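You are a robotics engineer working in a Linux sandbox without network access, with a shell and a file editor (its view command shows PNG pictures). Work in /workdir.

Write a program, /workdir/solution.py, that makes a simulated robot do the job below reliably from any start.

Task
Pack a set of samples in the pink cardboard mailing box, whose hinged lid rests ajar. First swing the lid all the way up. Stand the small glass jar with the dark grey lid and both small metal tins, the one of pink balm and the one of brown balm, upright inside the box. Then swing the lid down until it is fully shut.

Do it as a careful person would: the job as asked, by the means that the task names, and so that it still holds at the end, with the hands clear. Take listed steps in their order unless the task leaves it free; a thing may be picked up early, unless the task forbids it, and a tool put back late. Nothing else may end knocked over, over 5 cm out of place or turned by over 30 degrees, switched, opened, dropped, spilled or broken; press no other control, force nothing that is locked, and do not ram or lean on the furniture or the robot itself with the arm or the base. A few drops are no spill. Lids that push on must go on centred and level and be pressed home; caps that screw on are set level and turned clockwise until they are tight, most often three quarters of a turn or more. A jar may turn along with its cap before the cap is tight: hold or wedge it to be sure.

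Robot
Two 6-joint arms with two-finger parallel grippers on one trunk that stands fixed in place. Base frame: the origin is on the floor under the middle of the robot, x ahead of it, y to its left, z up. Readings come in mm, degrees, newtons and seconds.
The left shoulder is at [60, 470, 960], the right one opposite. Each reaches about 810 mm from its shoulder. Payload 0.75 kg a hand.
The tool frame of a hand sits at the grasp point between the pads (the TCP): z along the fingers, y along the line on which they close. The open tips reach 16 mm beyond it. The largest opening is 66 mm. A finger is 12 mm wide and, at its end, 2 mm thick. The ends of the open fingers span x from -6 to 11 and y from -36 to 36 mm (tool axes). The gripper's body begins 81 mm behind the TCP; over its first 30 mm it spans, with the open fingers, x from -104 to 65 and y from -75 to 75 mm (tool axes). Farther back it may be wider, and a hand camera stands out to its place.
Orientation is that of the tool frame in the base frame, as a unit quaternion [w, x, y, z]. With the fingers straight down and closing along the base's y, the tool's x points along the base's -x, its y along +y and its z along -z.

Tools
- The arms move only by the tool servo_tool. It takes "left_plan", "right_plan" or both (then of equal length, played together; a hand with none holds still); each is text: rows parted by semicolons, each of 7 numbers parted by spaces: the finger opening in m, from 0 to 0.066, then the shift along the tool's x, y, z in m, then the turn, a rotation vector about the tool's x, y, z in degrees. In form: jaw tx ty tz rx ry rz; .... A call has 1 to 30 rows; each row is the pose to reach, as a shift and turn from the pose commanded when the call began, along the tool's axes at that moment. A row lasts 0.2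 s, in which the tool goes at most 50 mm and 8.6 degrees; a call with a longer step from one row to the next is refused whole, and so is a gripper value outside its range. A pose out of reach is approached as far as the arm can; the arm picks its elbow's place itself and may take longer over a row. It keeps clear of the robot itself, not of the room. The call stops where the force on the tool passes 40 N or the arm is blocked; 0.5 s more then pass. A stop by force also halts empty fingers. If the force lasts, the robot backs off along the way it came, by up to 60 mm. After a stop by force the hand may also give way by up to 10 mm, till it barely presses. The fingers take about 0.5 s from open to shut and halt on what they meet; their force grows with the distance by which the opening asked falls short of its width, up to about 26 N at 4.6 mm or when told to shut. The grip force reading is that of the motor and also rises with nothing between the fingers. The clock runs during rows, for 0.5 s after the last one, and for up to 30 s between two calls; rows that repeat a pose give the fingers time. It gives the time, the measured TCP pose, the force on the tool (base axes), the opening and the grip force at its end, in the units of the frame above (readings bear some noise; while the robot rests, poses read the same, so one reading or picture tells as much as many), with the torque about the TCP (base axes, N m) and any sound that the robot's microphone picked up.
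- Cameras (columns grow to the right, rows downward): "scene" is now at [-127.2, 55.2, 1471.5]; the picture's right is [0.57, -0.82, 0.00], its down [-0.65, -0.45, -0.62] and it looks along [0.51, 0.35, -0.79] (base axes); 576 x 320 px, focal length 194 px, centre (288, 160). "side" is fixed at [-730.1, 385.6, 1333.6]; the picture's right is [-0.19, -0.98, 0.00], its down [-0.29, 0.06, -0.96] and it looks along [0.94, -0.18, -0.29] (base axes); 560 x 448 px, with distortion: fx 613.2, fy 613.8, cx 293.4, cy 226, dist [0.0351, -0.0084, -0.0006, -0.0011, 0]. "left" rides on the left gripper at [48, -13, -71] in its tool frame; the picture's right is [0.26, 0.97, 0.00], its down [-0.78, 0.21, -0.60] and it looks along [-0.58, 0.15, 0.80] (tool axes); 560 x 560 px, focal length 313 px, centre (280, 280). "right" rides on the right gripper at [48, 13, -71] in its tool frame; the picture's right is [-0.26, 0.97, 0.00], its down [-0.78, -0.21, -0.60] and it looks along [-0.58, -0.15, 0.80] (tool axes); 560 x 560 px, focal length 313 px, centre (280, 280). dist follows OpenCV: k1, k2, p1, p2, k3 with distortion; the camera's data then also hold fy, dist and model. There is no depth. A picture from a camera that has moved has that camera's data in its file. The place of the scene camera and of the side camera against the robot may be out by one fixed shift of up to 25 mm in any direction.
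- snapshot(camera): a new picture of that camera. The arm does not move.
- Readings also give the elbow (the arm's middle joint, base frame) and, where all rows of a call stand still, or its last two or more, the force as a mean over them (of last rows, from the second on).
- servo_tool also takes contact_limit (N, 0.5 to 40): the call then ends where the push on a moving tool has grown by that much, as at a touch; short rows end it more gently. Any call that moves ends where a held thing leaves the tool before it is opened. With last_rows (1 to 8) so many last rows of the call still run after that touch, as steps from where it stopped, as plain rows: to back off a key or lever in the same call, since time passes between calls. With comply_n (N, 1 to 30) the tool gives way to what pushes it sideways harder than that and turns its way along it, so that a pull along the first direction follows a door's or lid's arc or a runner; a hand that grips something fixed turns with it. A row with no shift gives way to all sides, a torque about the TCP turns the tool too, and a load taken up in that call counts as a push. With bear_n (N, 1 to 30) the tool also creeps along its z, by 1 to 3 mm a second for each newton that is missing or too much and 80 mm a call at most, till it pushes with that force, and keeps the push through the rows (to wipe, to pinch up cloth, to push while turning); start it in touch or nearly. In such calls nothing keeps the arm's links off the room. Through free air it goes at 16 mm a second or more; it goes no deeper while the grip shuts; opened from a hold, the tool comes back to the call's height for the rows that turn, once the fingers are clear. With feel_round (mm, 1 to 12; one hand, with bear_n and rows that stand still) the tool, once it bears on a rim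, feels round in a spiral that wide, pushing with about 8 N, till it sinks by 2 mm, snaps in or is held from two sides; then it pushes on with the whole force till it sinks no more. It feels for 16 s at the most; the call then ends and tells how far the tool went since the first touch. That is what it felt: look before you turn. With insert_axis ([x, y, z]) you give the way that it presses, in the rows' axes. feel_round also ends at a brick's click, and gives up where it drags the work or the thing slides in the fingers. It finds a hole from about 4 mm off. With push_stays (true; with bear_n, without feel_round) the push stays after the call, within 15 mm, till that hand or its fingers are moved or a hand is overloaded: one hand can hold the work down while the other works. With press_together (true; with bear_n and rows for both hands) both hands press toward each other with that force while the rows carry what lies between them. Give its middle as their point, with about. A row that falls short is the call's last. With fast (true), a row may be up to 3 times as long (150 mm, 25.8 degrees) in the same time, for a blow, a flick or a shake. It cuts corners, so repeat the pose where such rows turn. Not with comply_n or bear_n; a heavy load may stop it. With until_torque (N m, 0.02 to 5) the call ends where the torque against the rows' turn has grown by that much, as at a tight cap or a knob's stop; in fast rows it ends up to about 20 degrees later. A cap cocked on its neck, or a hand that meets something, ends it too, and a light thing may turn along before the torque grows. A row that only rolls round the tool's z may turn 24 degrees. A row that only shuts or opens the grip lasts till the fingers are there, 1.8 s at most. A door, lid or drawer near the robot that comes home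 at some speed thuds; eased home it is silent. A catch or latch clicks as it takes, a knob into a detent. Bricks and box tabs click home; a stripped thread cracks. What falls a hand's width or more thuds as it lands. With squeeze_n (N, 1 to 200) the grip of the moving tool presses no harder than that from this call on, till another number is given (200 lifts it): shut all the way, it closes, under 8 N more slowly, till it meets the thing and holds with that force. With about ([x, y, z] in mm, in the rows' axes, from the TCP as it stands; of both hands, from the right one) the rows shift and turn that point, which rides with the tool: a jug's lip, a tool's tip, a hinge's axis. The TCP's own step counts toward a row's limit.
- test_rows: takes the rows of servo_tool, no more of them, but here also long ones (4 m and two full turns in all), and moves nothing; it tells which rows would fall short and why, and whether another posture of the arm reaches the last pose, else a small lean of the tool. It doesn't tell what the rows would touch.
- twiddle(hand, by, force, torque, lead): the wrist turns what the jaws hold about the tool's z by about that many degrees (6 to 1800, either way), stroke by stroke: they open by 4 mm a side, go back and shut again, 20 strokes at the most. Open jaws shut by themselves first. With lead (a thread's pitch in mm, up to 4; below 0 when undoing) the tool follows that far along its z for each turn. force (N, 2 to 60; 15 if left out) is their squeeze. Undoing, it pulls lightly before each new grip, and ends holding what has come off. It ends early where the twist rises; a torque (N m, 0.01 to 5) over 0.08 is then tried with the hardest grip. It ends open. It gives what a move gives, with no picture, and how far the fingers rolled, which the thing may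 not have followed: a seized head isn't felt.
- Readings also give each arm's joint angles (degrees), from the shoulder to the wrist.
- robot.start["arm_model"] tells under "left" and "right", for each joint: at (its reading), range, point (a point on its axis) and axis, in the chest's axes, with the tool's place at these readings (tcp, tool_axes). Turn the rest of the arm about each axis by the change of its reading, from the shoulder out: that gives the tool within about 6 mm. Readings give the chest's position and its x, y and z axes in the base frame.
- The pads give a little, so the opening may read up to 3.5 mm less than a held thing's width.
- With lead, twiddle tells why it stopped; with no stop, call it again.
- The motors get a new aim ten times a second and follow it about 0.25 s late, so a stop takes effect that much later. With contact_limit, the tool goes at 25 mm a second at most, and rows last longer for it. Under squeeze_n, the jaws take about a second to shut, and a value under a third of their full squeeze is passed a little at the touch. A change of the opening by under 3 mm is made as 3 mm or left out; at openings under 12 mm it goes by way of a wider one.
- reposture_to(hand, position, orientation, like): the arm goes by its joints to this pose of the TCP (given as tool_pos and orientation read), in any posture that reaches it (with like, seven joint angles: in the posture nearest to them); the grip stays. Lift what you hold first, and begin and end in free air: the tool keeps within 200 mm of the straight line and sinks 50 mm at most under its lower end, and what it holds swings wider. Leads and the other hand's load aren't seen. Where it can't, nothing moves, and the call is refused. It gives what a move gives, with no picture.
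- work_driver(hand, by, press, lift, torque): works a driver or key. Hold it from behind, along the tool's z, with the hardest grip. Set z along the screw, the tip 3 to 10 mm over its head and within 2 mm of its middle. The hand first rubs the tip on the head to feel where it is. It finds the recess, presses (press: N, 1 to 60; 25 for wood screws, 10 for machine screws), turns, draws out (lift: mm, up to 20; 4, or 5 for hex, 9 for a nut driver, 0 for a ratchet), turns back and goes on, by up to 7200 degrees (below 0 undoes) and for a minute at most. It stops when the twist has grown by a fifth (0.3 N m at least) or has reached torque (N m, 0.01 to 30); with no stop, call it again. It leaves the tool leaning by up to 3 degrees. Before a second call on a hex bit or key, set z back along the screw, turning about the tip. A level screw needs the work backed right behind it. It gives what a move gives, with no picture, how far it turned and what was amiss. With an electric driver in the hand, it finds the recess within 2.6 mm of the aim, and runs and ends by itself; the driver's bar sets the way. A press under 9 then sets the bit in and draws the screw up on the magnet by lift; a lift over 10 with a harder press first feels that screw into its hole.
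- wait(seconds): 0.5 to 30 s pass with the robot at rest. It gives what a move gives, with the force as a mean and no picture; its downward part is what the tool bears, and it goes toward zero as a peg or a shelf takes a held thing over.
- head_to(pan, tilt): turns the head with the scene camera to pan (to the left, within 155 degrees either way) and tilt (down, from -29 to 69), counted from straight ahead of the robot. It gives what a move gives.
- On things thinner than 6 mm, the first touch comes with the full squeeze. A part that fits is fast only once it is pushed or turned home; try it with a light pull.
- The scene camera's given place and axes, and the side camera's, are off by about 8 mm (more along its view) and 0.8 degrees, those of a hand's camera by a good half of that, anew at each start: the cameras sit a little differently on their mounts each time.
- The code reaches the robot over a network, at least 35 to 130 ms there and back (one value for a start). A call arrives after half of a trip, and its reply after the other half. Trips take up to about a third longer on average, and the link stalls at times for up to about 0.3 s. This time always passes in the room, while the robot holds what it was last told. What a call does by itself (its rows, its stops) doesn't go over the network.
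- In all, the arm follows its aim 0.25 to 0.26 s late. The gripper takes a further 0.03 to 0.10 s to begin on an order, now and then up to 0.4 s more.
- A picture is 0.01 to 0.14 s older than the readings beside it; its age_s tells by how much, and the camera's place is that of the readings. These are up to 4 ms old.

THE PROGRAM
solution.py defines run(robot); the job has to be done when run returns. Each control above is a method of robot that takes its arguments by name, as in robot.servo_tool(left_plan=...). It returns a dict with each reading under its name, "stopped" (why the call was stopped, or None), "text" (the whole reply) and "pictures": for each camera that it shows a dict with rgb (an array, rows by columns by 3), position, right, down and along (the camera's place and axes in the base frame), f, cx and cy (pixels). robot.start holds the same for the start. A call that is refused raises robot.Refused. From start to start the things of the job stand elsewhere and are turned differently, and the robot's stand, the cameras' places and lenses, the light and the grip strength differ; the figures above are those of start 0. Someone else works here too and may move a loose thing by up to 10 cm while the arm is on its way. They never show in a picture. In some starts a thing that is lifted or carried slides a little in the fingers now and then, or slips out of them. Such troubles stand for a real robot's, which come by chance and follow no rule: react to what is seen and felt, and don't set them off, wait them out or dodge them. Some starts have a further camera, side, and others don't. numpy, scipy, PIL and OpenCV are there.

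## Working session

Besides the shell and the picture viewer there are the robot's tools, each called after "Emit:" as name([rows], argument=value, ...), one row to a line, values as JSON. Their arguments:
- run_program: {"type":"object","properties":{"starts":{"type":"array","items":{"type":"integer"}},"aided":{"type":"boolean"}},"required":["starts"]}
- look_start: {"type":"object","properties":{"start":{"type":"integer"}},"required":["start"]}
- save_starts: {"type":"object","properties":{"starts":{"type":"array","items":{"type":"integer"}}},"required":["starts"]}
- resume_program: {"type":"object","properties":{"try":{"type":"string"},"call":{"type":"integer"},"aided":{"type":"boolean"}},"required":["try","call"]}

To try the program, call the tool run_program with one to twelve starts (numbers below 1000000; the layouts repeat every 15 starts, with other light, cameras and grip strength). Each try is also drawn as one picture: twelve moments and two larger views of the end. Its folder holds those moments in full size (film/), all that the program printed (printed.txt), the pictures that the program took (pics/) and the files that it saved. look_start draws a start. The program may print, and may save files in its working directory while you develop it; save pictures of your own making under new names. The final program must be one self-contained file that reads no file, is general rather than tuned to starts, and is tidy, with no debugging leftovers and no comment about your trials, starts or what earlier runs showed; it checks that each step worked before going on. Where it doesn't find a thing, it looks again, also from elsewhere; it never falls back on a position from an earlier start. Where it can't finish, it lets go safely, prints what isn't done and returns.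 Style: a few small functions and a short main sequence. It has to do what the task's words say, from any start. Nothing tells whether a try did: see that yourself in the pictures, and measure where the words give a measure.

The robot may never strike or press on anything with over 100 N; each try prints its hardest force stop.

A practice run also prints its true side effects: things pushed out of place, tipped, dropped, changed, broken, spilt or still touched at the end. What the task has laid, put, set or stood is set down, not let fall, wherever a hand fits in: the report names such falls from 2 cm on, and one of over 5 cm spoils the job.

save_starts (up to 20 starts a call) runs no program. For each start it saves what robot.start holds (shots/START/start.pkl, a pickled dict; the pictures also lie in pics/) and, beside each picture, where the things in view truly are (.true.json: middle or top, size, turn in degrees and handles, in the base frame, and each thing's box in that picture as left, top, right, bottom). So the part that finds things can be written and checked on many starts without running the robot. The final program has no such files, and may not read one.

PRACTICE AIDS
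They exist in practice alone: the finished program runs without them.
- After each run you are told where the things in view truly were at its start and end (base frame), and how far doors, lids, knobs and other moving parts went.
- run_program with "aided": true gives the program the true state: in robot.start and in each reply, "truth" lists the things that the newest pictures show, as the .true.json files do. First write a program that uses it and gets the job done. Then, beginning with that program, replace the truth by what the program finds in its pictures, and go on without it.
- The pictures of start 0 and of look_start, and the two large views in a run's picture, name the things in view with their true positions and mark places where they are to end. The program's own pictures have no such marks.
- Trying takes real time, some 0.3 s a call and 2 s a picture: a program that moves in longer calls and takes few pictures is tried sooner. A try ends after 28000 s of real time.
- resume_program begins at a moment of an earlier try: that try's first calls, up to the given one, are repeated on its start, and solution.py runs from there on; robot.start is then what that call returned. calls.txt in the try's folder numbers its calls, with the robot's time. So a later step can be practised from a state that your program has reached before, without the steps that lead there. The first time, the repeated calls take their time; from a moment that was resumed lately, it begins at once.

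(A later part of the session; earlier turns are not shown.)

```bash
cd /workdir; cat > dev/mont.py <<'E'
import sys, cv2, numpy as np
def mont(files,out,cols=3,scale=1.0,labels=None):
    ims=[]
    for i,f in enumerate(files):
        im=cv2.imread(f) if isinstance(f,str) else f
        if im is None: continue
        im=cv2.resize(im,None,fx=scale,fy=scale,interpolation=cv2.INTER_AREA if scale<1 else cv2.INTER_CUBIC)
        lab=labels[i] if labels else (f[-30:] if isinstance(f,str) else '')
        cv2.putText(im,lab,(3,14),cv2.FONT_HERSHEY_SIMPLEX,0.45,(0,255,255),1)
        ims.append(im)
    h=max(i.shape[0] for i in ims); w=max(i.shape[1] for i in ims)
    rows=(len(ims)+cols-1)//cols
    M=np.zeros((rows*h,cols*w,3),np.uint8)
    for k,im in enumerate(ims):
        r,c=divmod(k,cols); M[r*h:r*h+im.shape[0],c*w:c*w+im.shape[1]]=im
    cv2.imwrite(out,M)
if __name__=='__main__':
    mont(sys.argv[4:],sys.argv[1],int(sys.argv[2]),float(sys.argv[3]))
E
python3 dev/mont.py dev/m1.png 3 1 shots/{0,1,2,3,4,5,6,7,8}/pics/000_scene.png
python3 dev/mont.py dev/m2.png 3 1 shots/{0,1,2,3,4,5}/pics/000_left.png
python3 dev/mont.py dev/m3.png 3 1 shots/{0,1,2,3,4,5}/pics/000_side.png
```

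```text
(no output)
```

View /workdir/dev/m1.png

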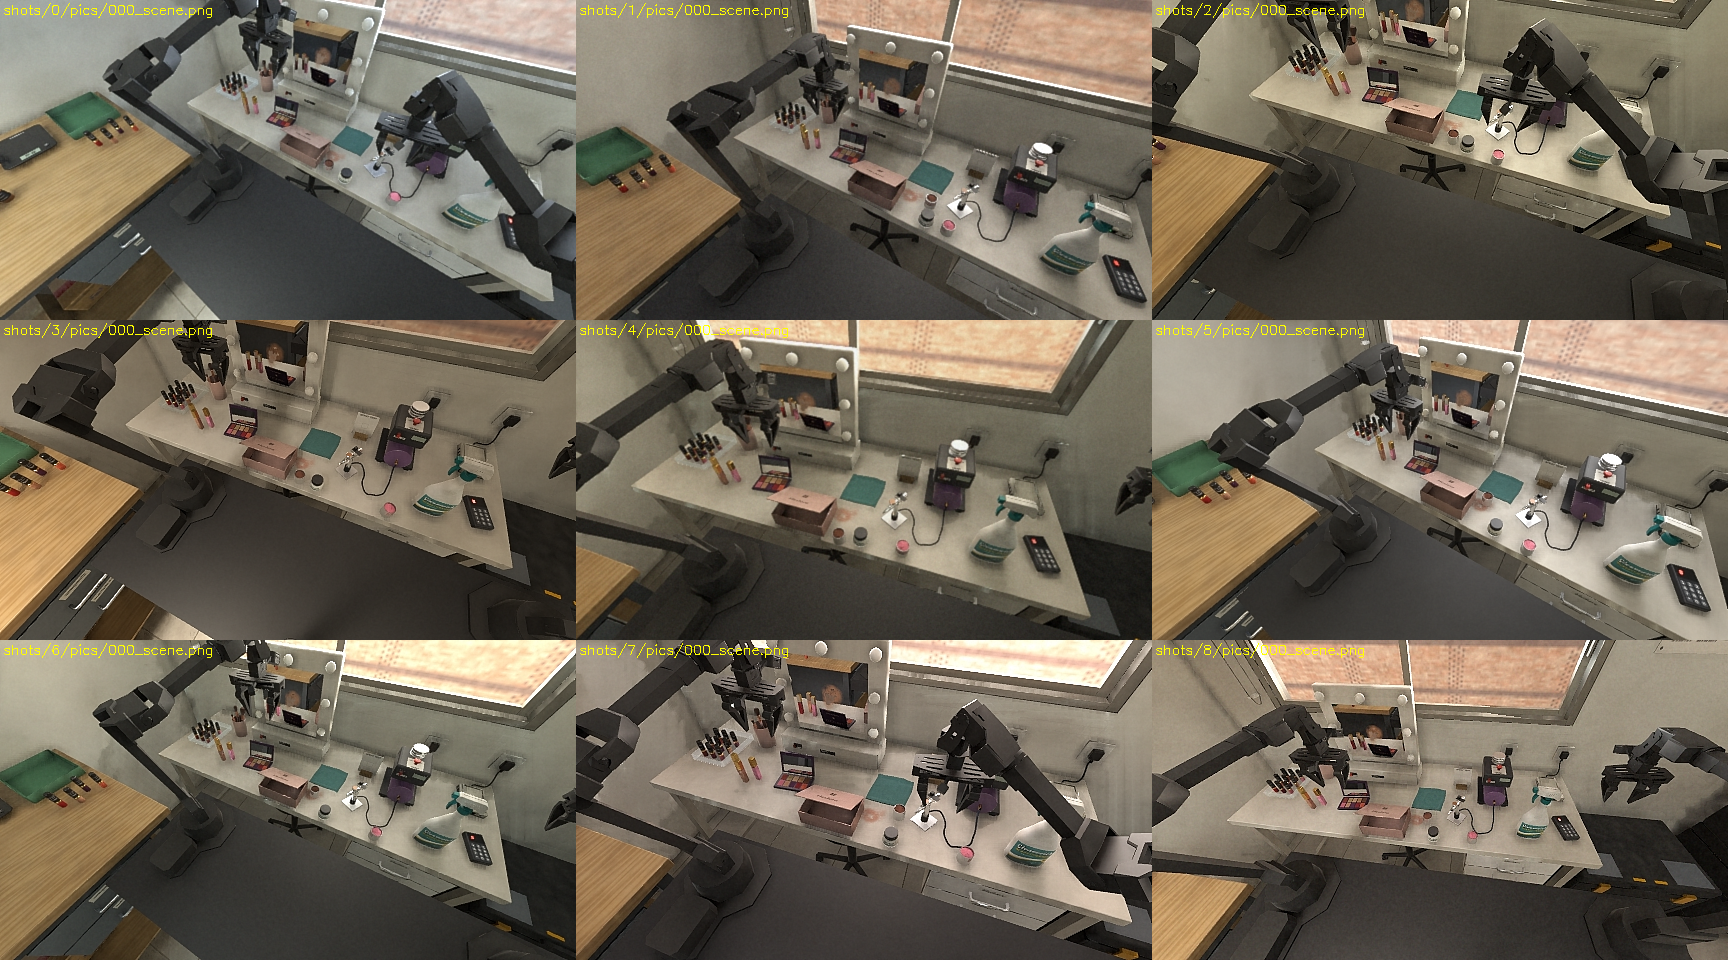

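View /workdir/dev/m2.png

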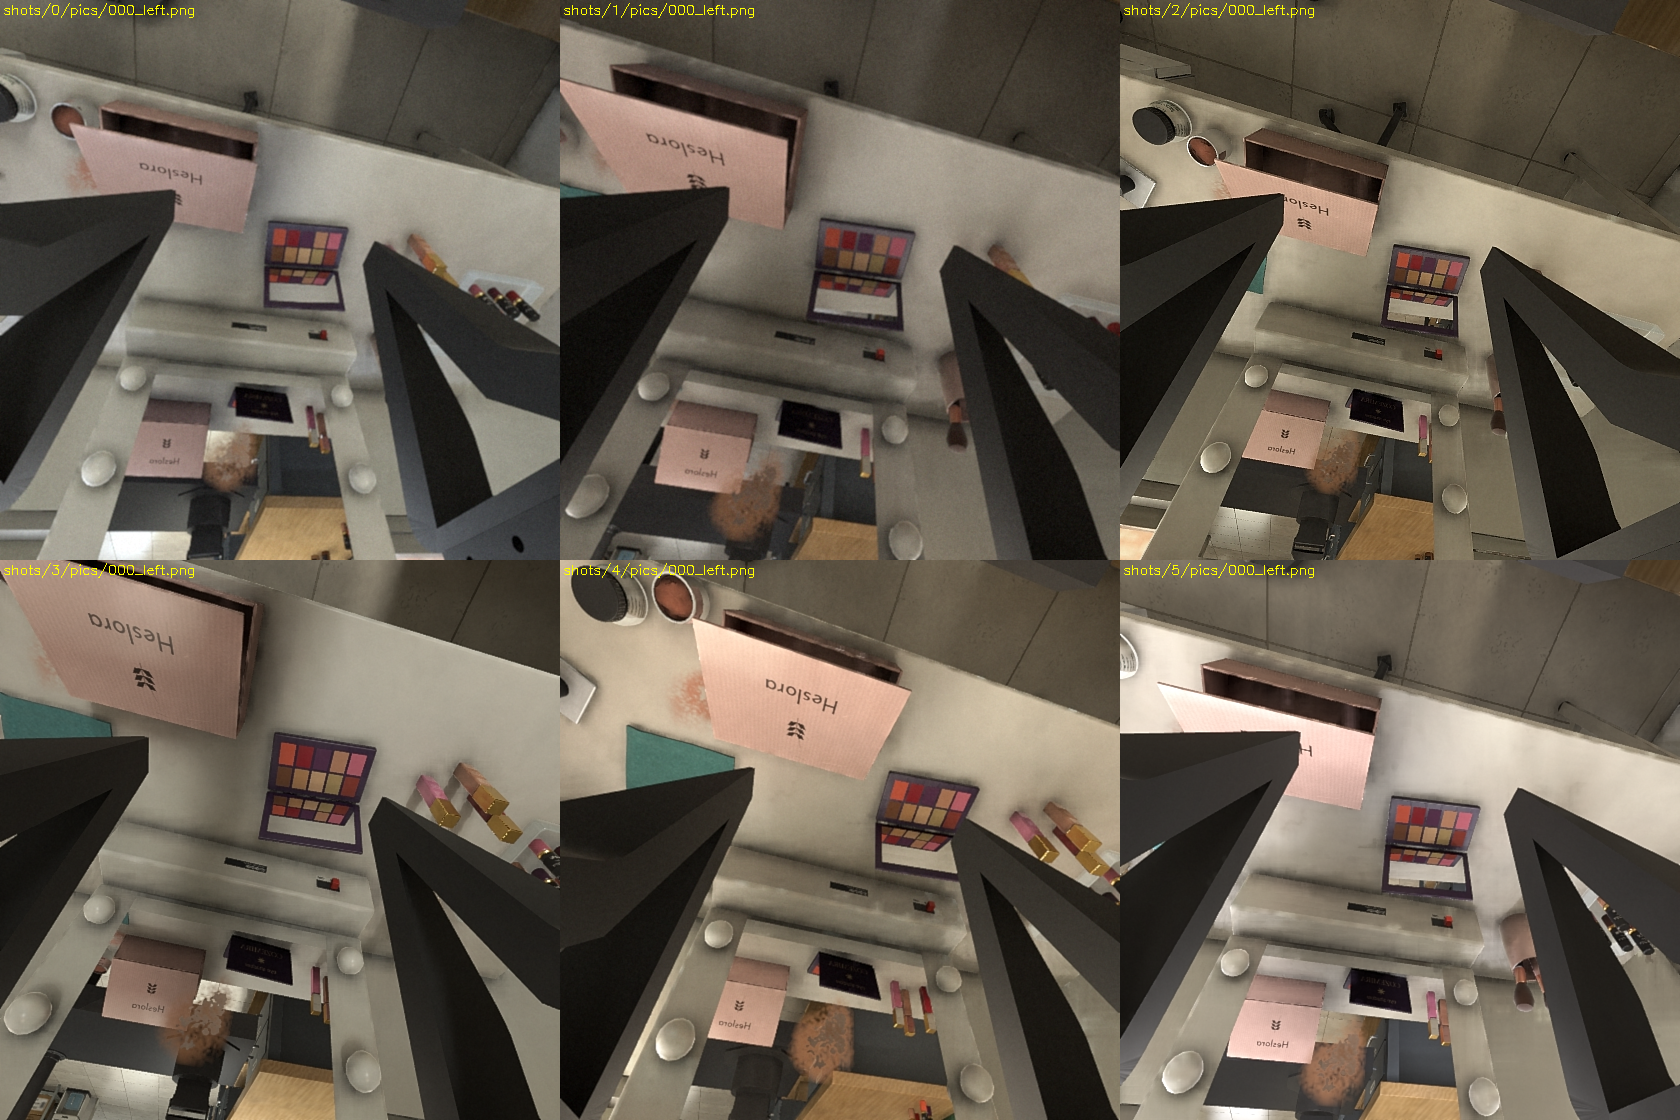

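View /workdir/dev/m3.png

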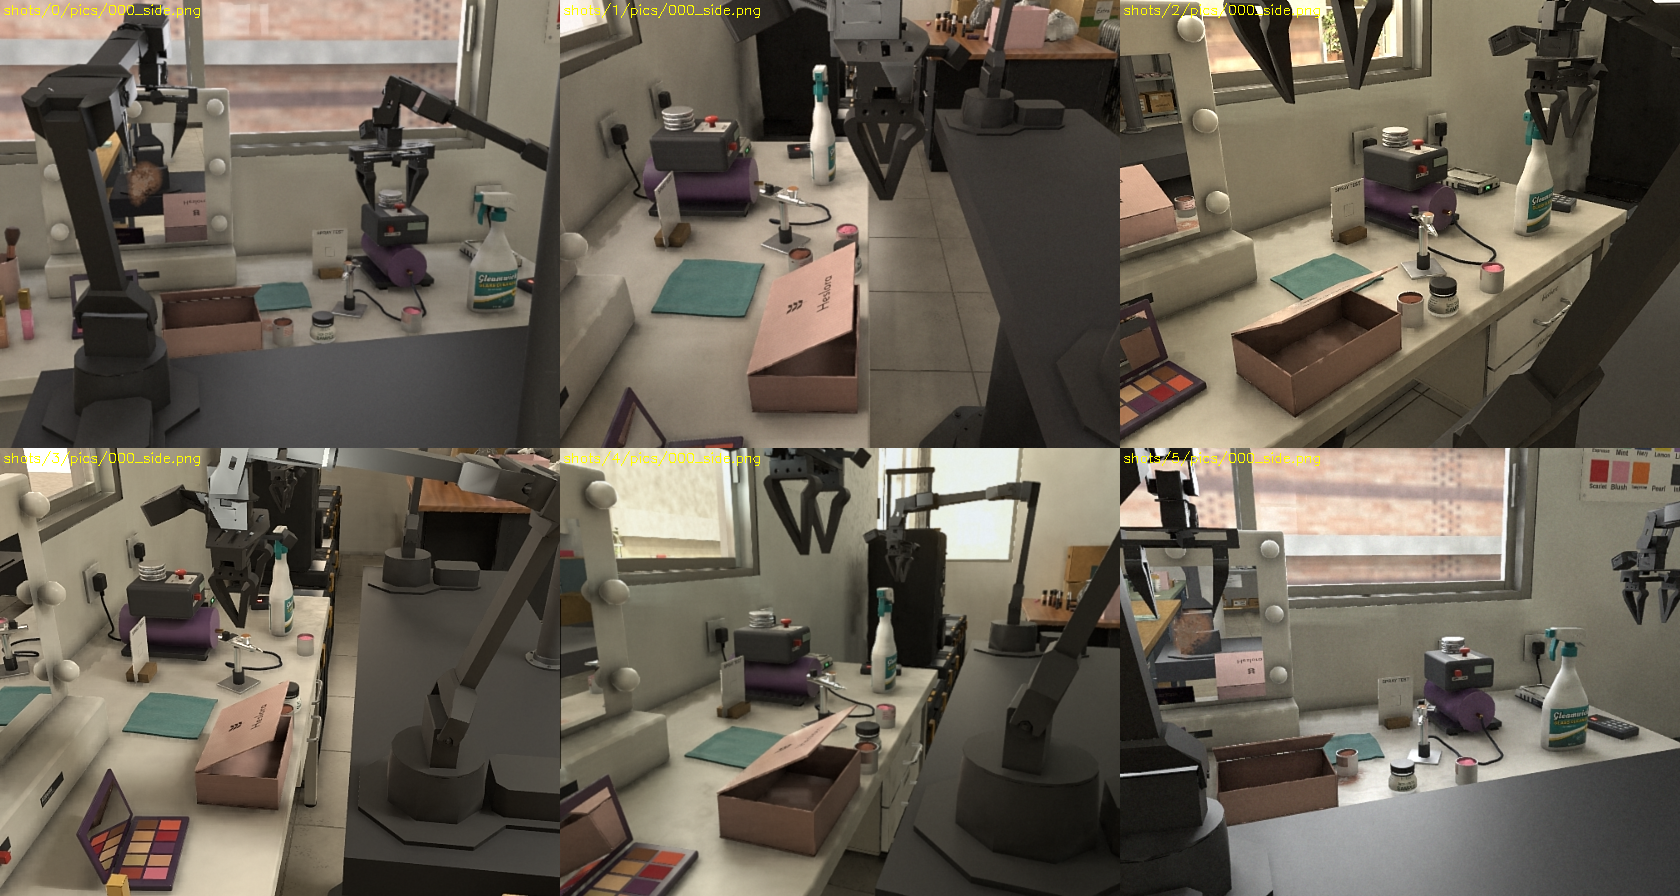

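```bash
cd /workdir; cat > dev/lib0.py <<'E'
import pickle, math
import numpy as np
from scipy.spatial.transform import Rotation as Rot

LOG=[]
def quat_R(q): return Rot.from_quat([q[1],q[2],q[3],q[0]]).as_matrix()
def R_quat(R):
    x,y,z,w=Rot.from_matrix(R).as_quat(); return [float(w),float(x),float(y),float(z)]
DOWN=np.diag([-1.,1.,-1.])
def tool(head=0,lean=0,roll=0):
    """heading about z, lean of the fingers forward from straight down, roll about the fingers"""
    return Rot.from_euler('ZY',[head,-lean],degrees=True).as_matrix()@DOWN@Rot.from_euler('z',roll,degrees=True).as_matrix()
class Arm:
    def __init__(s,robot,name):
        s.r=robot; s.n=name; s.take(robot.start); s.cp=s.p.copy(); s.cR=s.R.copy(); s.jaw=66.
    def take(s,rep):
        s.rep=rep; s.p=np.array(rep[s.n+'_tool_pos'],float); s.R=quat_R(rep[s.n+'_orientation']); s.F=np.array(rep[s.n+'_contact_force'])
    def rows(s,way,step=30,turn=6):
        out=[]; p,R=s.cp,s.cR
        for q,Q in way:
            rv=Rot.from_matrix(R.T@Q).as_rotvec()
            n=max(1,math.ceil(np.linalg.norm(q-p)/step),math.ceil(np.degrees(np.linalg.norm(rv))/turn))
            for i in range(1,n+1): out.append((p+(q-p)*i/n,R@Rot.from_rotvec(rv*i/n).as_matrix()))
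            p,R=q,Q
        return out
    def go(s,way,step=30,turn=6,jaw=None,hold=1,tag='',**kw):
        if jaw is not None: s.jaw=jaw
        rows=s.rows([(np.array(q,float),Q) for q,Q in way],step,turn); rows+=rows[-1:]*hold
        while rows:
            part,rows=rows[:30],rows[30:]
            txt=';'.join(' '.join('%.5f'%v for v in [s.jaw/1000,*(s.cR.T@(q-s.cp)/1000),*Rot.from_matrix(s.cR.T@Q).as_rotvec(degrees=True)]) for q,Q in part)
            rep=s.r.servo_tool(**{s.n+'_plan':txt},**kw); s.take(rep); s.cp,s.cR=part[-1]
            print(tag,s.n,'t',rep['clock'],'cmd',s.cp.round(1),'err',(s.p-s.cp).round(1),'rerr',Rot.from_matrix(s.R@s.cR.T).as_rotvec(degrees=True).round(1),'F',s.F,'w',rep[s.n+'_grip_width'],'J',rep[s.n+'_joint angles'],rep['stopped'],list(rep['pictures']))
            if rep['stopped']:
                print(rep['text']); s.cp,s.cR=s.p.copy(),s.R.copy(); return False
        return True
    def snap(s,cam=None,tag=''):
        rep=s.r.snapshot(camera=cam or s.n); rep=dict(rep); rep['tag']=tag; rep['cmd']=(s.cp.copy(),s.cR.copy()); LOG.append(rep); return rep
def save(): pickle.dump(LOG,open('log.pkl','wb'))
E
cat dev/lib0.py > solution.py; cat >> solution.py <<'E'
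def run(robot):
    L=Arm(robot,'left')
    T={t['name']:t for t in robot.start['truth']}
    print([k for k in robot.start])
    b=np.array(T['pink mailer']['centre'])
    L.go([((b[0]-60,b[1],1080),tool())]); print(L.rep['text'])
    r=L.snap(); print(r['text']); print([k for k in r]); print(r['truth'])
    L.go([((b[0]-60,b[1],980),tool())]); L.snap()
    L.go([((b[0]-120,b[1],980),tool(0,-15))]); L.snap()
    L.go([((b[0]-60,b[1]-100,1000),tool(-30,0))]); L.snap()
    L.go([((b[0]-60,b[1]-200,1000),tool(0,0))]); L.snap()
    L.go([((b[0]-60,b[1]-250,1000),tool(-45,0))]); L.snap()
    L.go([((b[0]-60,b[1]-350,1000),tool(-60,0))]); L.snap()
    L.go([((b[0]-60,b[1]-220,900),tool(0,0))]); L.snap(); L.snap('side'); L.snap('scene')
    L.go([((b[0]-60,b[1]-220,1000),tool(0,0)),((b[0]-80,b[1],1000),tool(0,0)),((b[0]-90,b[1],920),tool(0,40))],jaw=0); L.snap(); L.snap('side'); L.snap('scene')
    save()
E
```

```text
(no output)
```

Emit:
run_program(starts=[1], aided=true)

```text
start 1: the program ran to its end; ended at 21 s after 22 calls; force stops 0; side effects: none; picture: runs/002_start1/film.png
truly, at the start (base frame, mm): pink mailer lid middle [453.0, 330.0, 847.0], turned to 29.3 degrees (shut 0.0, open 130.0); sample jar middle [410.0, 110.0, 774.0], turned -90.0 degrees; pink mailer inside top [450.0, 330.0, 753.0], turned -90.0 degrees; balm tin middle [411.0, 35.0, 771.0], turned 174.0 degrees; balm tin middle [489.0, 123.0, 771.0], turned -85.0 degrees; glass cleaner spray trigger middle [480.0, -253.0, 975.0], turned to -0.0 degrees (shut 0.0, open 20.0); glass cleaner spray middle [480.0, -290.0, 885.0], turned -90.0 degrees; card reader middle [530.0, -460.0, 761.0], turned -78.0 degrees; pink mailer middle [450.0, 330.0, 780.0], turned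 -90.0 degrees; eye shadow palette lid middle [606.0, 546.0, 805.0], turned to 105.0 degrees (shut 0.0, open 125.0); eye shadow palette middle [550.0, 540.0, 756.0], turned -84.0 degrees; lip gloss middle [530.0, 690.0, 802.0], turned -90.0 degrees; lip gloss middle [500.0, 730.0, 802.0], turned -90.0 degrees; airbrush compressor vent valve middle [693.0, -150.0, 939.0], turned to 0.0 degrees (shut 0.0, open 90.0); lip gloss middle [530.0, 770.0, 802.0], turned -90.0 degrees
truly, at the end (base frame, mm): pink mailer lid middle [453.0, 330.0, 847.0], turned to 29.3 degrees (shut 0.0, open 130.0); sample jar middle [410.0, 110.0, 774.0], turned -90.0 degrees; pink mailer inside top [450.0, 330.0, 753.0], turned -90.0 degrees; balm tin middle [411.0, 35.0, 771.0], turned 174.0 degrees; balm tin middle [489.0, 123.0, 771.0], turned -85.0 degrees; pink mailer middle [450.0, 330.0, 780.0], turned -90.0 degrees; glass cleaner spray trigger middle [480.0, -253.0, 975.0], turned to -0.0 degrees (shut 0.0, open 20.0); glass cleaner spray middle [480.0, -290.0, 885.0], turned -90.0 degrees; lid middle [410.0, 110.0, 795.0], turned -90.0 degrees; card reader middle [530.0, -460.0, 761.0], turned -78.0 degrees; eye shadow palette middle [550.0, 540.0, 756.0], turned -84.0 degrees; eye shadow palette lid middle [606.0, 546.0, 805.0], turned to 105.0 degrees (shut 0.0, open 125.0); lip gloss middle [530.0, 690.0, 802.0], turned -90.0 degrees; microfibre cloth middle [635.0, 167.0, 753.0], its own corners [[562.0, 246.0, 754.0], [558.0, 99.0, 753.0], [705.0, 91.0, 755.0], [709.0, 238.0, 754.0]], 100% lying open; lip gloss middle [500.0, 730.0, 802.0], turned -90.0 degrees; airbrush middle [521.0, 25.0, 814.0], turned -120.0 degrees
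truly, parts that move: pink mailer lid turns from 0 (shut) to 130 (open) degrees: 29.3 at the start, 29.3 to 29.3 on the way, 29.3 at the end; glass cleaner spray trigger turns from 0 (shut) to 20 (open) degrees: -0 at the start, -0 to -0 on the way, -0 at the end; eye shadow palette lid turns from 0 (shut) to 125 (open) degrees: 105 at the start, 105 to 105 on the way, 105 at the end; airbrush compressor vent valve turns from 0 (shut) to 90 (open) degrees: 0 at the start, 0 to 0 on the way, 0 at the end; airbrush air slider slides from 0 (shut) to 18 (open) mm: 0 at the start, 0 to 0 on the way, 0 at the end; airbrush compressor power switch slides from 0 (shut) to 18 (open) mm: 0 at the start, 0 to 0 on the way, 0 at the end
palette lid', 'centre': [606.0, 546.0, 805.0], 'handles': [[617.0, 547.0, 847.0]], 'moves': 'turns', 'axis': [-0.1, 0.99, 0.0], 'pivot': [592.0, 544.0, 762.0], 'now': 105.0, 'shut_open': [0.0, 125.0]}, {'name': 'airbrush air slider', 'centre': [554.0, 17.0, 864.0], 'handles': [[554.0, 17.0, 866.0]], 'moves': 'slides', 'axis': [-0.5, -0.87, 0.0], 'now': 0.0, 'shut_open': [0.0, 18.0]}, {'name': 'eye shadow palette', 'centre': [550.0, 540.0, 756.0], 'size': [140.0, 85.0, 11.0], 'yaw': -84.0, 'tilt': 0, 'foot_top_z': [750.0, 761.0]}, {'name': 'airbrush', 'centre': [521.0, 25.0, 814.0], 'size': [22.0, 120.0, 116.0], 'yaw': -120.0, 'tilt': 0, 'foot_top_z': [756.0, 872.0], 'handles': [[530.0, 20.0, 818.0]]}, {'name': 'microfibre cloth', 'centre': [635.0, 167.0, 753.0], 'corners': [[709.0, 238.0, 754.0], [562.0, 246.0, 754.0], [558.0, 99.0, 753.0], [705.0, 91.0, 755.0]], 'top_z': 756.0, 'own_corners': [[562.0, 246.0, 754.0], [558.0, 99.0, 753.0], [705.0, 91.0, 755.0], [709.0, 238.0, 754.0]], 'lies_open': 1.0}, {'name': 'airbrush compressor vent valve', 'centre':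 [693.0, -150.0, 939.0], 'handles': [[693.0, -150.0, 942.0]], 'moves': 'turns', 'axis': [0.0, 0.0, -1.0], 'pivot': [693.0, -150.0, 925.0], 'now': 0.0, 'shut_open': [0.0, 90.0]}]
 left t 3.6 cmd [390. 330. 980.] err [1.1 0.3 5.6] rerr [ 0.  -0.6  0. ] F [ 3.6 -0.7  7.1] w 66.0 J [23.0, 1.3, 0.0, 102.8, -0.2, 75.3, 23.0] None []
 left t 5.0 cmd [330. 330. 980.] err [ 2.8  0.2 -1.8] rerr [ 0.5 -0.1 -0.1] F [ 4.  -1.9  0.2] w 66.0 J [23.5, 1.3, 0.0, 105.6, 5.6, 87.0, 22.5] None []
 left t 7.2 cmd [ 390.  230. 1000.] err [-2.6  3.8 -0.6] rerr [0.7 0.4 0.3] F [-13.1  10.4  -4.5] w 66.0 J [36.0, 9.8, 0.0, 89.1, -0.4, 81.8, 6.4] None []
 left t 9.0 cmd [ 390.  130. 1000.] err [-0.5  2.6 -1.6] rerr [ 0.8  0.1 -0. ] F [-14.7  16.4  -8. ] w 66.0 J [45.9, 23.5, 0.0, 69.0, -0.4, 88.1, 45.8] None []
 left t 11.5 cmd [ 390.   80. 1000.] err [ 1.4  2.3 -2.6] rerr [ 0.6 -0.1  0.2] F [-17.1  20.4  -9.5] w 66.0 J [49.6, 32.6, 0.0, 54.3, -0.5, 93.5, 4.8] None []
 left t 12.9 cmd [ 390.  -20. 1000.] err [ 1.7 44.4 -3.1] rerr [0.7 0.  7. ] F [-4.2  5.9  0. ] w 66.0 J [53.5, 54.9, 0.0, 13.1, -0.5, 112.7, 0.3] None []
 left t 15.8 cmd [390. 110. 900.] err [-15.   44.6 -12.7] rerr [1.7 0.7 6.4] F [ 14.1 -15.8  -1.6] w 66.0 J [45.3, 24.3, 0.0, 89.7, -0.7, 67.8, 51.9] None []
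 left t 20.6 cmd [360. 330. 920.] err [-38.6  39.3   2. ] rerr [ 0.2 -0.2  6.8] F [ 4.7 -4.   4.5] w 0.0 J [41.0, -22.3, 0.0, 150.5, -55.2, 35.7, 89.5] None []
```

```bash
cd /workdir; ls runs/002_start1 runs/002_start1/*/ | head -80; head -c 2600 runs/002_start1/printed.txt; echo; cat runs/002_start1/calls.txt | cut -c1-200 | head -30
```

```text
runs/002_start1:
calls.txt
film
film.png
log.pkl
pics
printed.txt
solution.py

runs/002_start1/film/:
00_0s.png
01_0s.png
02_5s.png
03_5s.png
04_12s.png
05_12s.png
06_16s.png
07_16s.png
08_21s.png
09_21s.png
10_21s.png
11_21s.png

runs/002_start1/pics/:
000_left.json
000_left.png
000_right.json
000_right.png
000_scene.json
000_scene.png
000_side.json
000_side.png
002_left.json
002_left.png
004_left.json
004_left.png
007_left.json
007_left.png
009_left.json
009_left.png
011_left.json
011_left.png
014_left.json
014_left.png
016_left.json
016_left.png
018_left.json
018_left.png
019_side.json
019_side.png
020_scene.json
020_scene.png
022_left.json
022_left.png
023_side.json
023_side.png
024_scene.json
024_scene.png
['stopped', 'text', 'clock', 'left_tool_pos', 'left_orientation', 'left_contact_force', 'left_ft_torque', 'left_grip_width', 'left_grip_force', 'left_joint angles', 'left_elbow', 'right_tool_pos', 'right_orientation', 'right_contact_force', 'right_ft_torque', 'right_grip_width', 'right_grip_force', 'right_joint angles', 'right_elbow', 'chest position', 'chest axes', 'head pan, tilt', 'truth', 'pictures', 'arm_model']
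 left t 2.0 cmd [ 390.  330. 1080.] err [-2.9  2.1 -0.2] rerr [0.5 0.3 0. ] F [-13.6   6.2  -8.6] w 66.0 J [23.0, -0.5, 0.0, 86.9, -0.2, 94.1, 22.9] None []
clock: 2.0
left_tool_pos: [387.1, 332.1, 1079.8]
left_orientation: [-0.003, 0.0, 1.0, 0.004]
left_contact_force: [-13.6, 6.2, -8.6]
left_ft_torque: [0.07, 0.43, -0.05]
left_grip_width: 66.0
left_grip_force: 0.0
left_joint angles: [23.0, -0.5, 0.0, 86.9, -0.2, 94.1, 22.9]
left_elbow: [112.0, 447.8, 1261.1]
right_tool_pos: [395.9, -469.3, 1036.8]
right_orientation: [-0.004, 0.001, 1.0, 0.001]
right_contact_force: [3.3, -0.3, 3.0]
right_ft_torque: [-0.08, 0.3, 0.0]
right_grip_width: 66.0
right_grip_force: 0.0
right_joint angles: [0.1, -3.9, 0.0, 99.1, 0.1, 85.4, 0.1]
right_elbow: [99.0, -470.1, 1262.9]
left joints allow a turn about the tool's z of: [190.0, -150.0]
chest position: [-0.0, -0.1, 959.9]
chest axes: [[1.0, 0.0, 0.0], [0.0, 1.0, 0.0], [0.0, 0.0, 1.0]]
head pan, tilt: [31.5, 43.6]
taken
['stopped', 'text', 'taken', 'truth', 'pictures', 'tag', 'cmd']
[{'name': 'pink mailer lid', 'centre': [453.0, 330.0, 847.0], 'handles': [[395.0, 330.0, 879.0]], 'moves': 'turns', 'axis': [0.0, 1.0, 0.0], 'pivot': [515.0, 330.0, 812.0], 'now': 29.3, 'shut_open': [0.0, 130.0]}, {'name': 'sample jar', 'centre': [410.0, 110.0, 774.0], 'size': [52.0, 52.0, 48.0], 'yaw': -90.0, 'tilt': 0, 'foot_top_z': [750.0, 798.0]}, {'name': 'pink mailer inside', 'top': [450.0, 330.0, 753.0], 'size': [178.0, 118.0], 'yaw': -90.0}, {'name': 'balm tin', 'centre': [411.0, 35.0, 771.0], 'size': [42.0, 42.0, 42.0], 'yaw': 174.0, 'tilt': 0, 'foot_top_z': [750.0, 792.0]}, {'name': 'balm tin', 'centre': [489.0, 123.0, 771.0], 'size': [42.0, 42.0, 42.0], 'yaw': -85.0, 'tilt': 0, 'foot_top_z': [750.0, 792.0]}, {'name': 'glass cleaner spray trigger', 'centre':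 [480.0, -253.0, 975.0], 'handles': [[480.0, -246.0, 970.0]], 'moves': 'turns', 'axis': [-1.0, 0.0, 0.0], 'pivot': [480.0, -257.0, 998.0], 'now': -0.0, 'shut_open': [0.0, 20.0]}, {'name': 'glass cleaner spray', 'centre': [480.0, -290.0, 885.0], 'size': [111.0, 58.0, 270.0], 'yaw': -90.0, 'tilt': 0, 'foot_top_z': [750.0, 1020.0]}, {'name': 'card reader', 'centre': [530.0, 
1 2.0 s servo_tool
2 2.0 s snapshot
3 3.6 s servo_tool
4 3.7 s snapshot
5 5.0 s servo_tool
6 5.1 s snapshot
7 7.2 s servo_tool
8 7.2 s snapshot
9 9.0 s servo_tool
10 9.1 s snapshot
11 11.5 s servo_tool
12 11.6 s snapshot
13 12.9 s servo_tool
14 13.0 s snapshot
15 15.8 s servo_tool
16 15.9 s snapshot
17 15.9 s snapshot
18 16.0 s snapshot
19 20.6 s servo_tool
20 20.6 s snapshot
21 20.7 s snapshot
22 20.8 s snapshot
```

View /workdir/runs/002_start1/film.png

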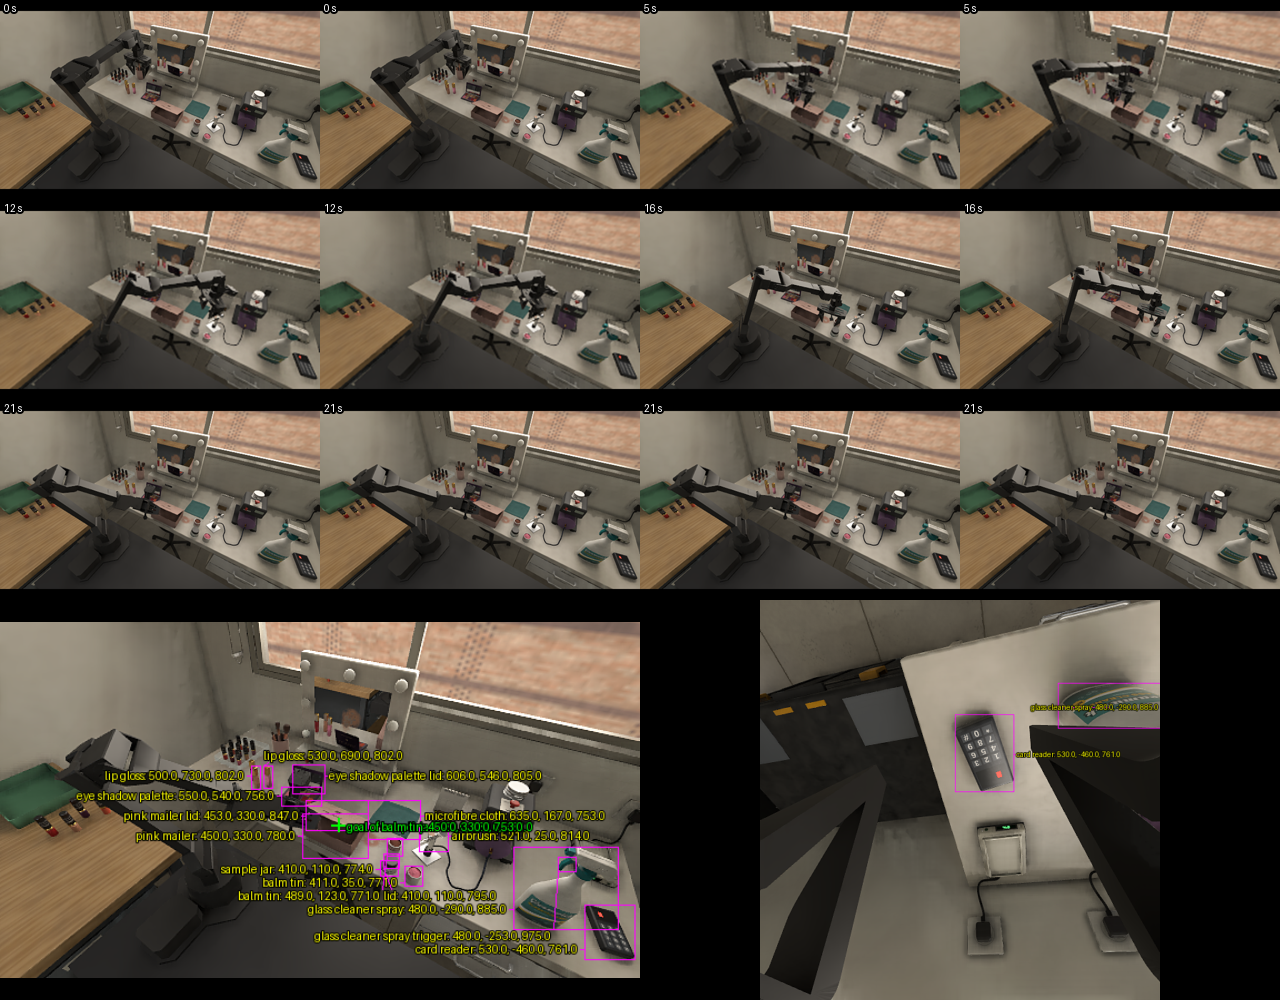

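```bash
cd /workdir; cat > dev/ov.py <<'E'
import pickle,sys,cv2,numpy as np
sys.path.insert(0,'dev')
from mont import mont
def proj(c,P):
    P=np.atleast_2d(P)-c['position']; x=P@c['right']; y=P@c['down']; z=P@c['along']
    return np.stack([c['cx']+c['f']*x/z,c['cy']+c['f']*y/z],-1),z
def line(im,c,P,col,s=1):
    uv,z=proj(c,P)
    if (z>10).all(): cv2.polylines(im,[(uv*s*16).astype(np.int32)],False,col,1,cv2.LINE_AA,4)
def overlay(c,truth,s=1):
    im=cv2.resize(c['rgb'][...,::-1],None,fx=s,fy=s,interpolation=cv2.INTER_CUBIC)
    a=np.linspace(0,2*np.pi,40)
    for t in truth:
        n=t['name']
        if n in('balm tin','sample jar','lid'):
            x,y,_=t['centre']; r=t['size'][0]/2
            for z in t['foot_top_z']: line(im,c,np.stack([x+r*np.cos(a),y+r*np.sin(a),z+0*a],1),(0,255,0),s)
        if n=='pink mailer':
            x,y,_=t['centre']
            for z in t['foot_top_z']: line(im,c,np.array([[x+i*65,y+j*95,z] for i,j in((1,1),(1,-1),(-1,-1),(-1,1),(1,1))]),(0,255,0),s)
        if n=='pink mailer lid':
            p=np.array(t['pivot']); an=np.radians(t['now']); d=np.array([-np.cos(an),0,np.sin(an)])*142; e=np.array([0,95,0])
            line(im,c,np.array([p+e,p-e,p-e+d,p+e+d,p+e]),(255,255,0),s)
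    return im
if __name__=='__main__':
    L=pickle.load(open(sys.argv[1]+'/log.pkl','rb'))
    ims=[]
    truth=sum([r['truth'] for r in L],[])
    for r in L:
        for k,c in r['pictures'].items():
            if k!='scene': ims.append(overlay(c,truth))
    mont(ims,'dev/m1.png',4,0.85,[str(i) for i in range(len(ims))])
E
python3 dev/ov.py runs/002_start1; python3 -c "
import pickle
L=pickle.load(open('runs/002_start1/log.pkl','rb'))
print(L[0]['taken'], L[0]['text'], {k:v for k,v in L[0]['pictures']['left'].items() if k!='rgb'})"
```

```text
 taken {'position': array([ 339.4,  318.7, 1150.5]), 'right': array([-0.2553,  0.9668,  0.0072]), 'down': array([0.7798, 0.2015, 0.5928]), 'along': array([ 0.5717,  0.1569, -0.8053]), 'f': 312.9, 'cx': 280.0, 'cy': 280.0, 'age_s': 0.105}
```

View /workdir/dev/m1.png

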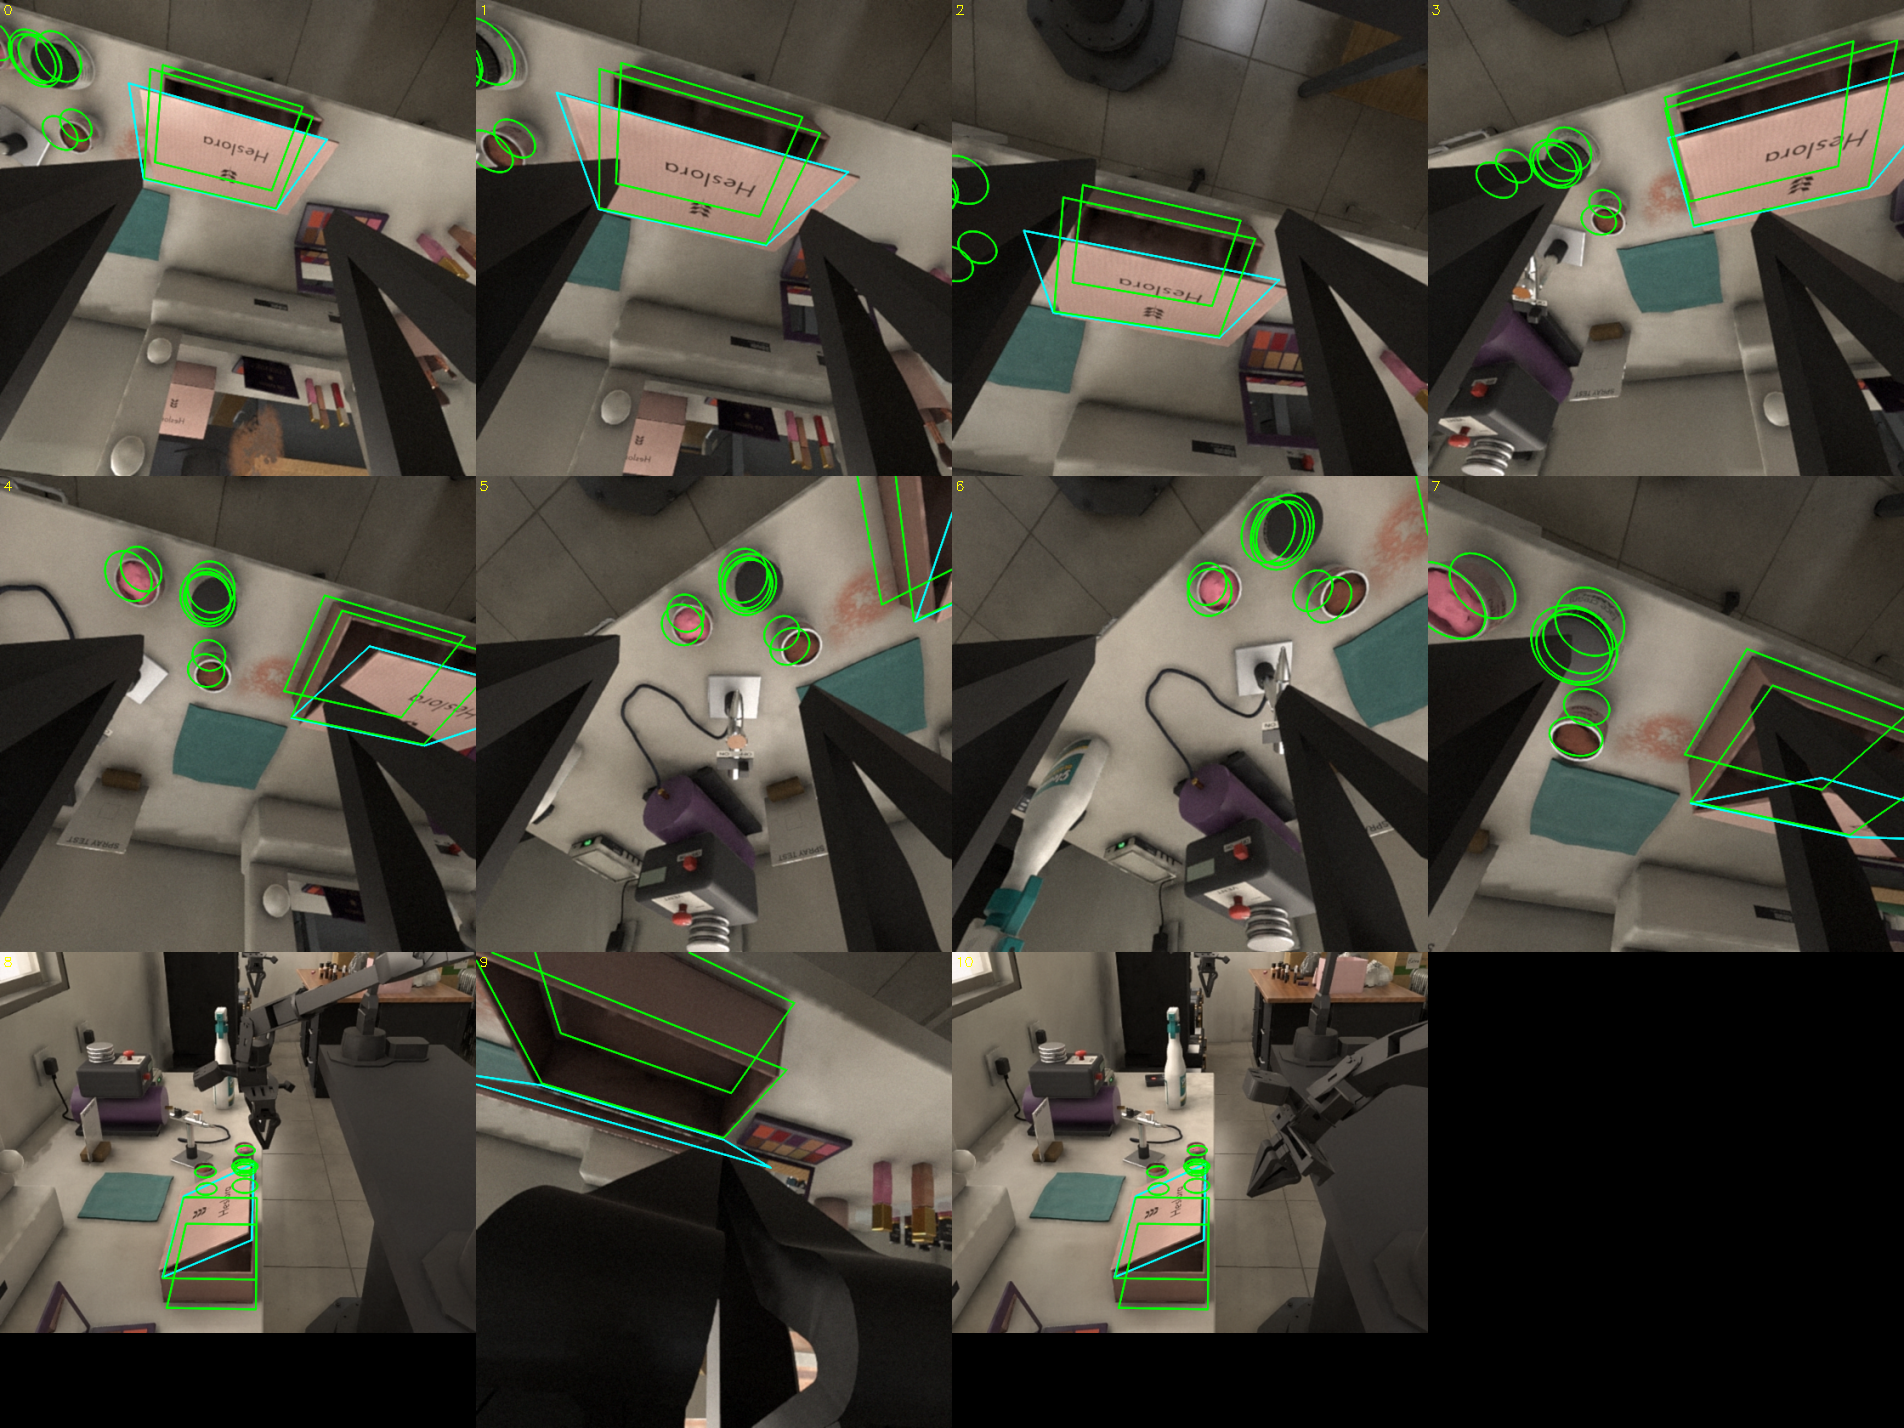

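```bash
cd /workdir; sed -i "s/,'J',rep\[s.n+'_joint angles'\],rep\['stopped'\],list(rep\['pictures'\]))/,rep['stopped'] or '',tr(rep))/" dev/lib0.py; cat >> dev/lib0.py <<'E'
def tr(rep):
    o=[]
    for t in rep.get('truth',[]):
        if t['name']=='pink mailer lid': o.append(('lid',t['now']))
        if t['name']=='pink mailer': o.append((t['centre'],t['yaw'],t['tilt']))
    return o
E
cat dev/lib0.py > solution.py; cat >> solution.py <<'E'
def run(robot):
    L=Arm(robot,'left')
    T={t['name']:t for t in robot.start['truth']}
    h=np.array(T['pink mailer lid']['pivot'])
    R=tool(0,45)
    def at(th,r,R=R):
        th=np.radians(th); return (h+r*np.array([-np.cos(th),0,np.sin(th)])+[0,20,0]-16*R[:,2],R)
    L.go([(h+[-190,20,150],R)],jaw=0); L.snap()
    L.go([at(15,165)]); L.snap(); L.snap('side')
    L.go([at(15,120)],step=10); L.snap(); L.snap('side')
    for a in (30,45,60,75,90,105,115,120,125,130):
        L.go([at(a-5,120),at(a,120)],step=8); 
        if a in(30,60,90,120,130): L.snap(); L.snap('side')
    L.go([at(100,120),at(70,160)],step=10); L.snap(); L.snap('side')
    r=robot.wait(seconds=5); print(tr(r))
    L.go([(h+[-120,0,200],tool(0,0))],jaw=66); L.snap(); L.snap('side')
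    save()
E
```

```text
(no output)
```

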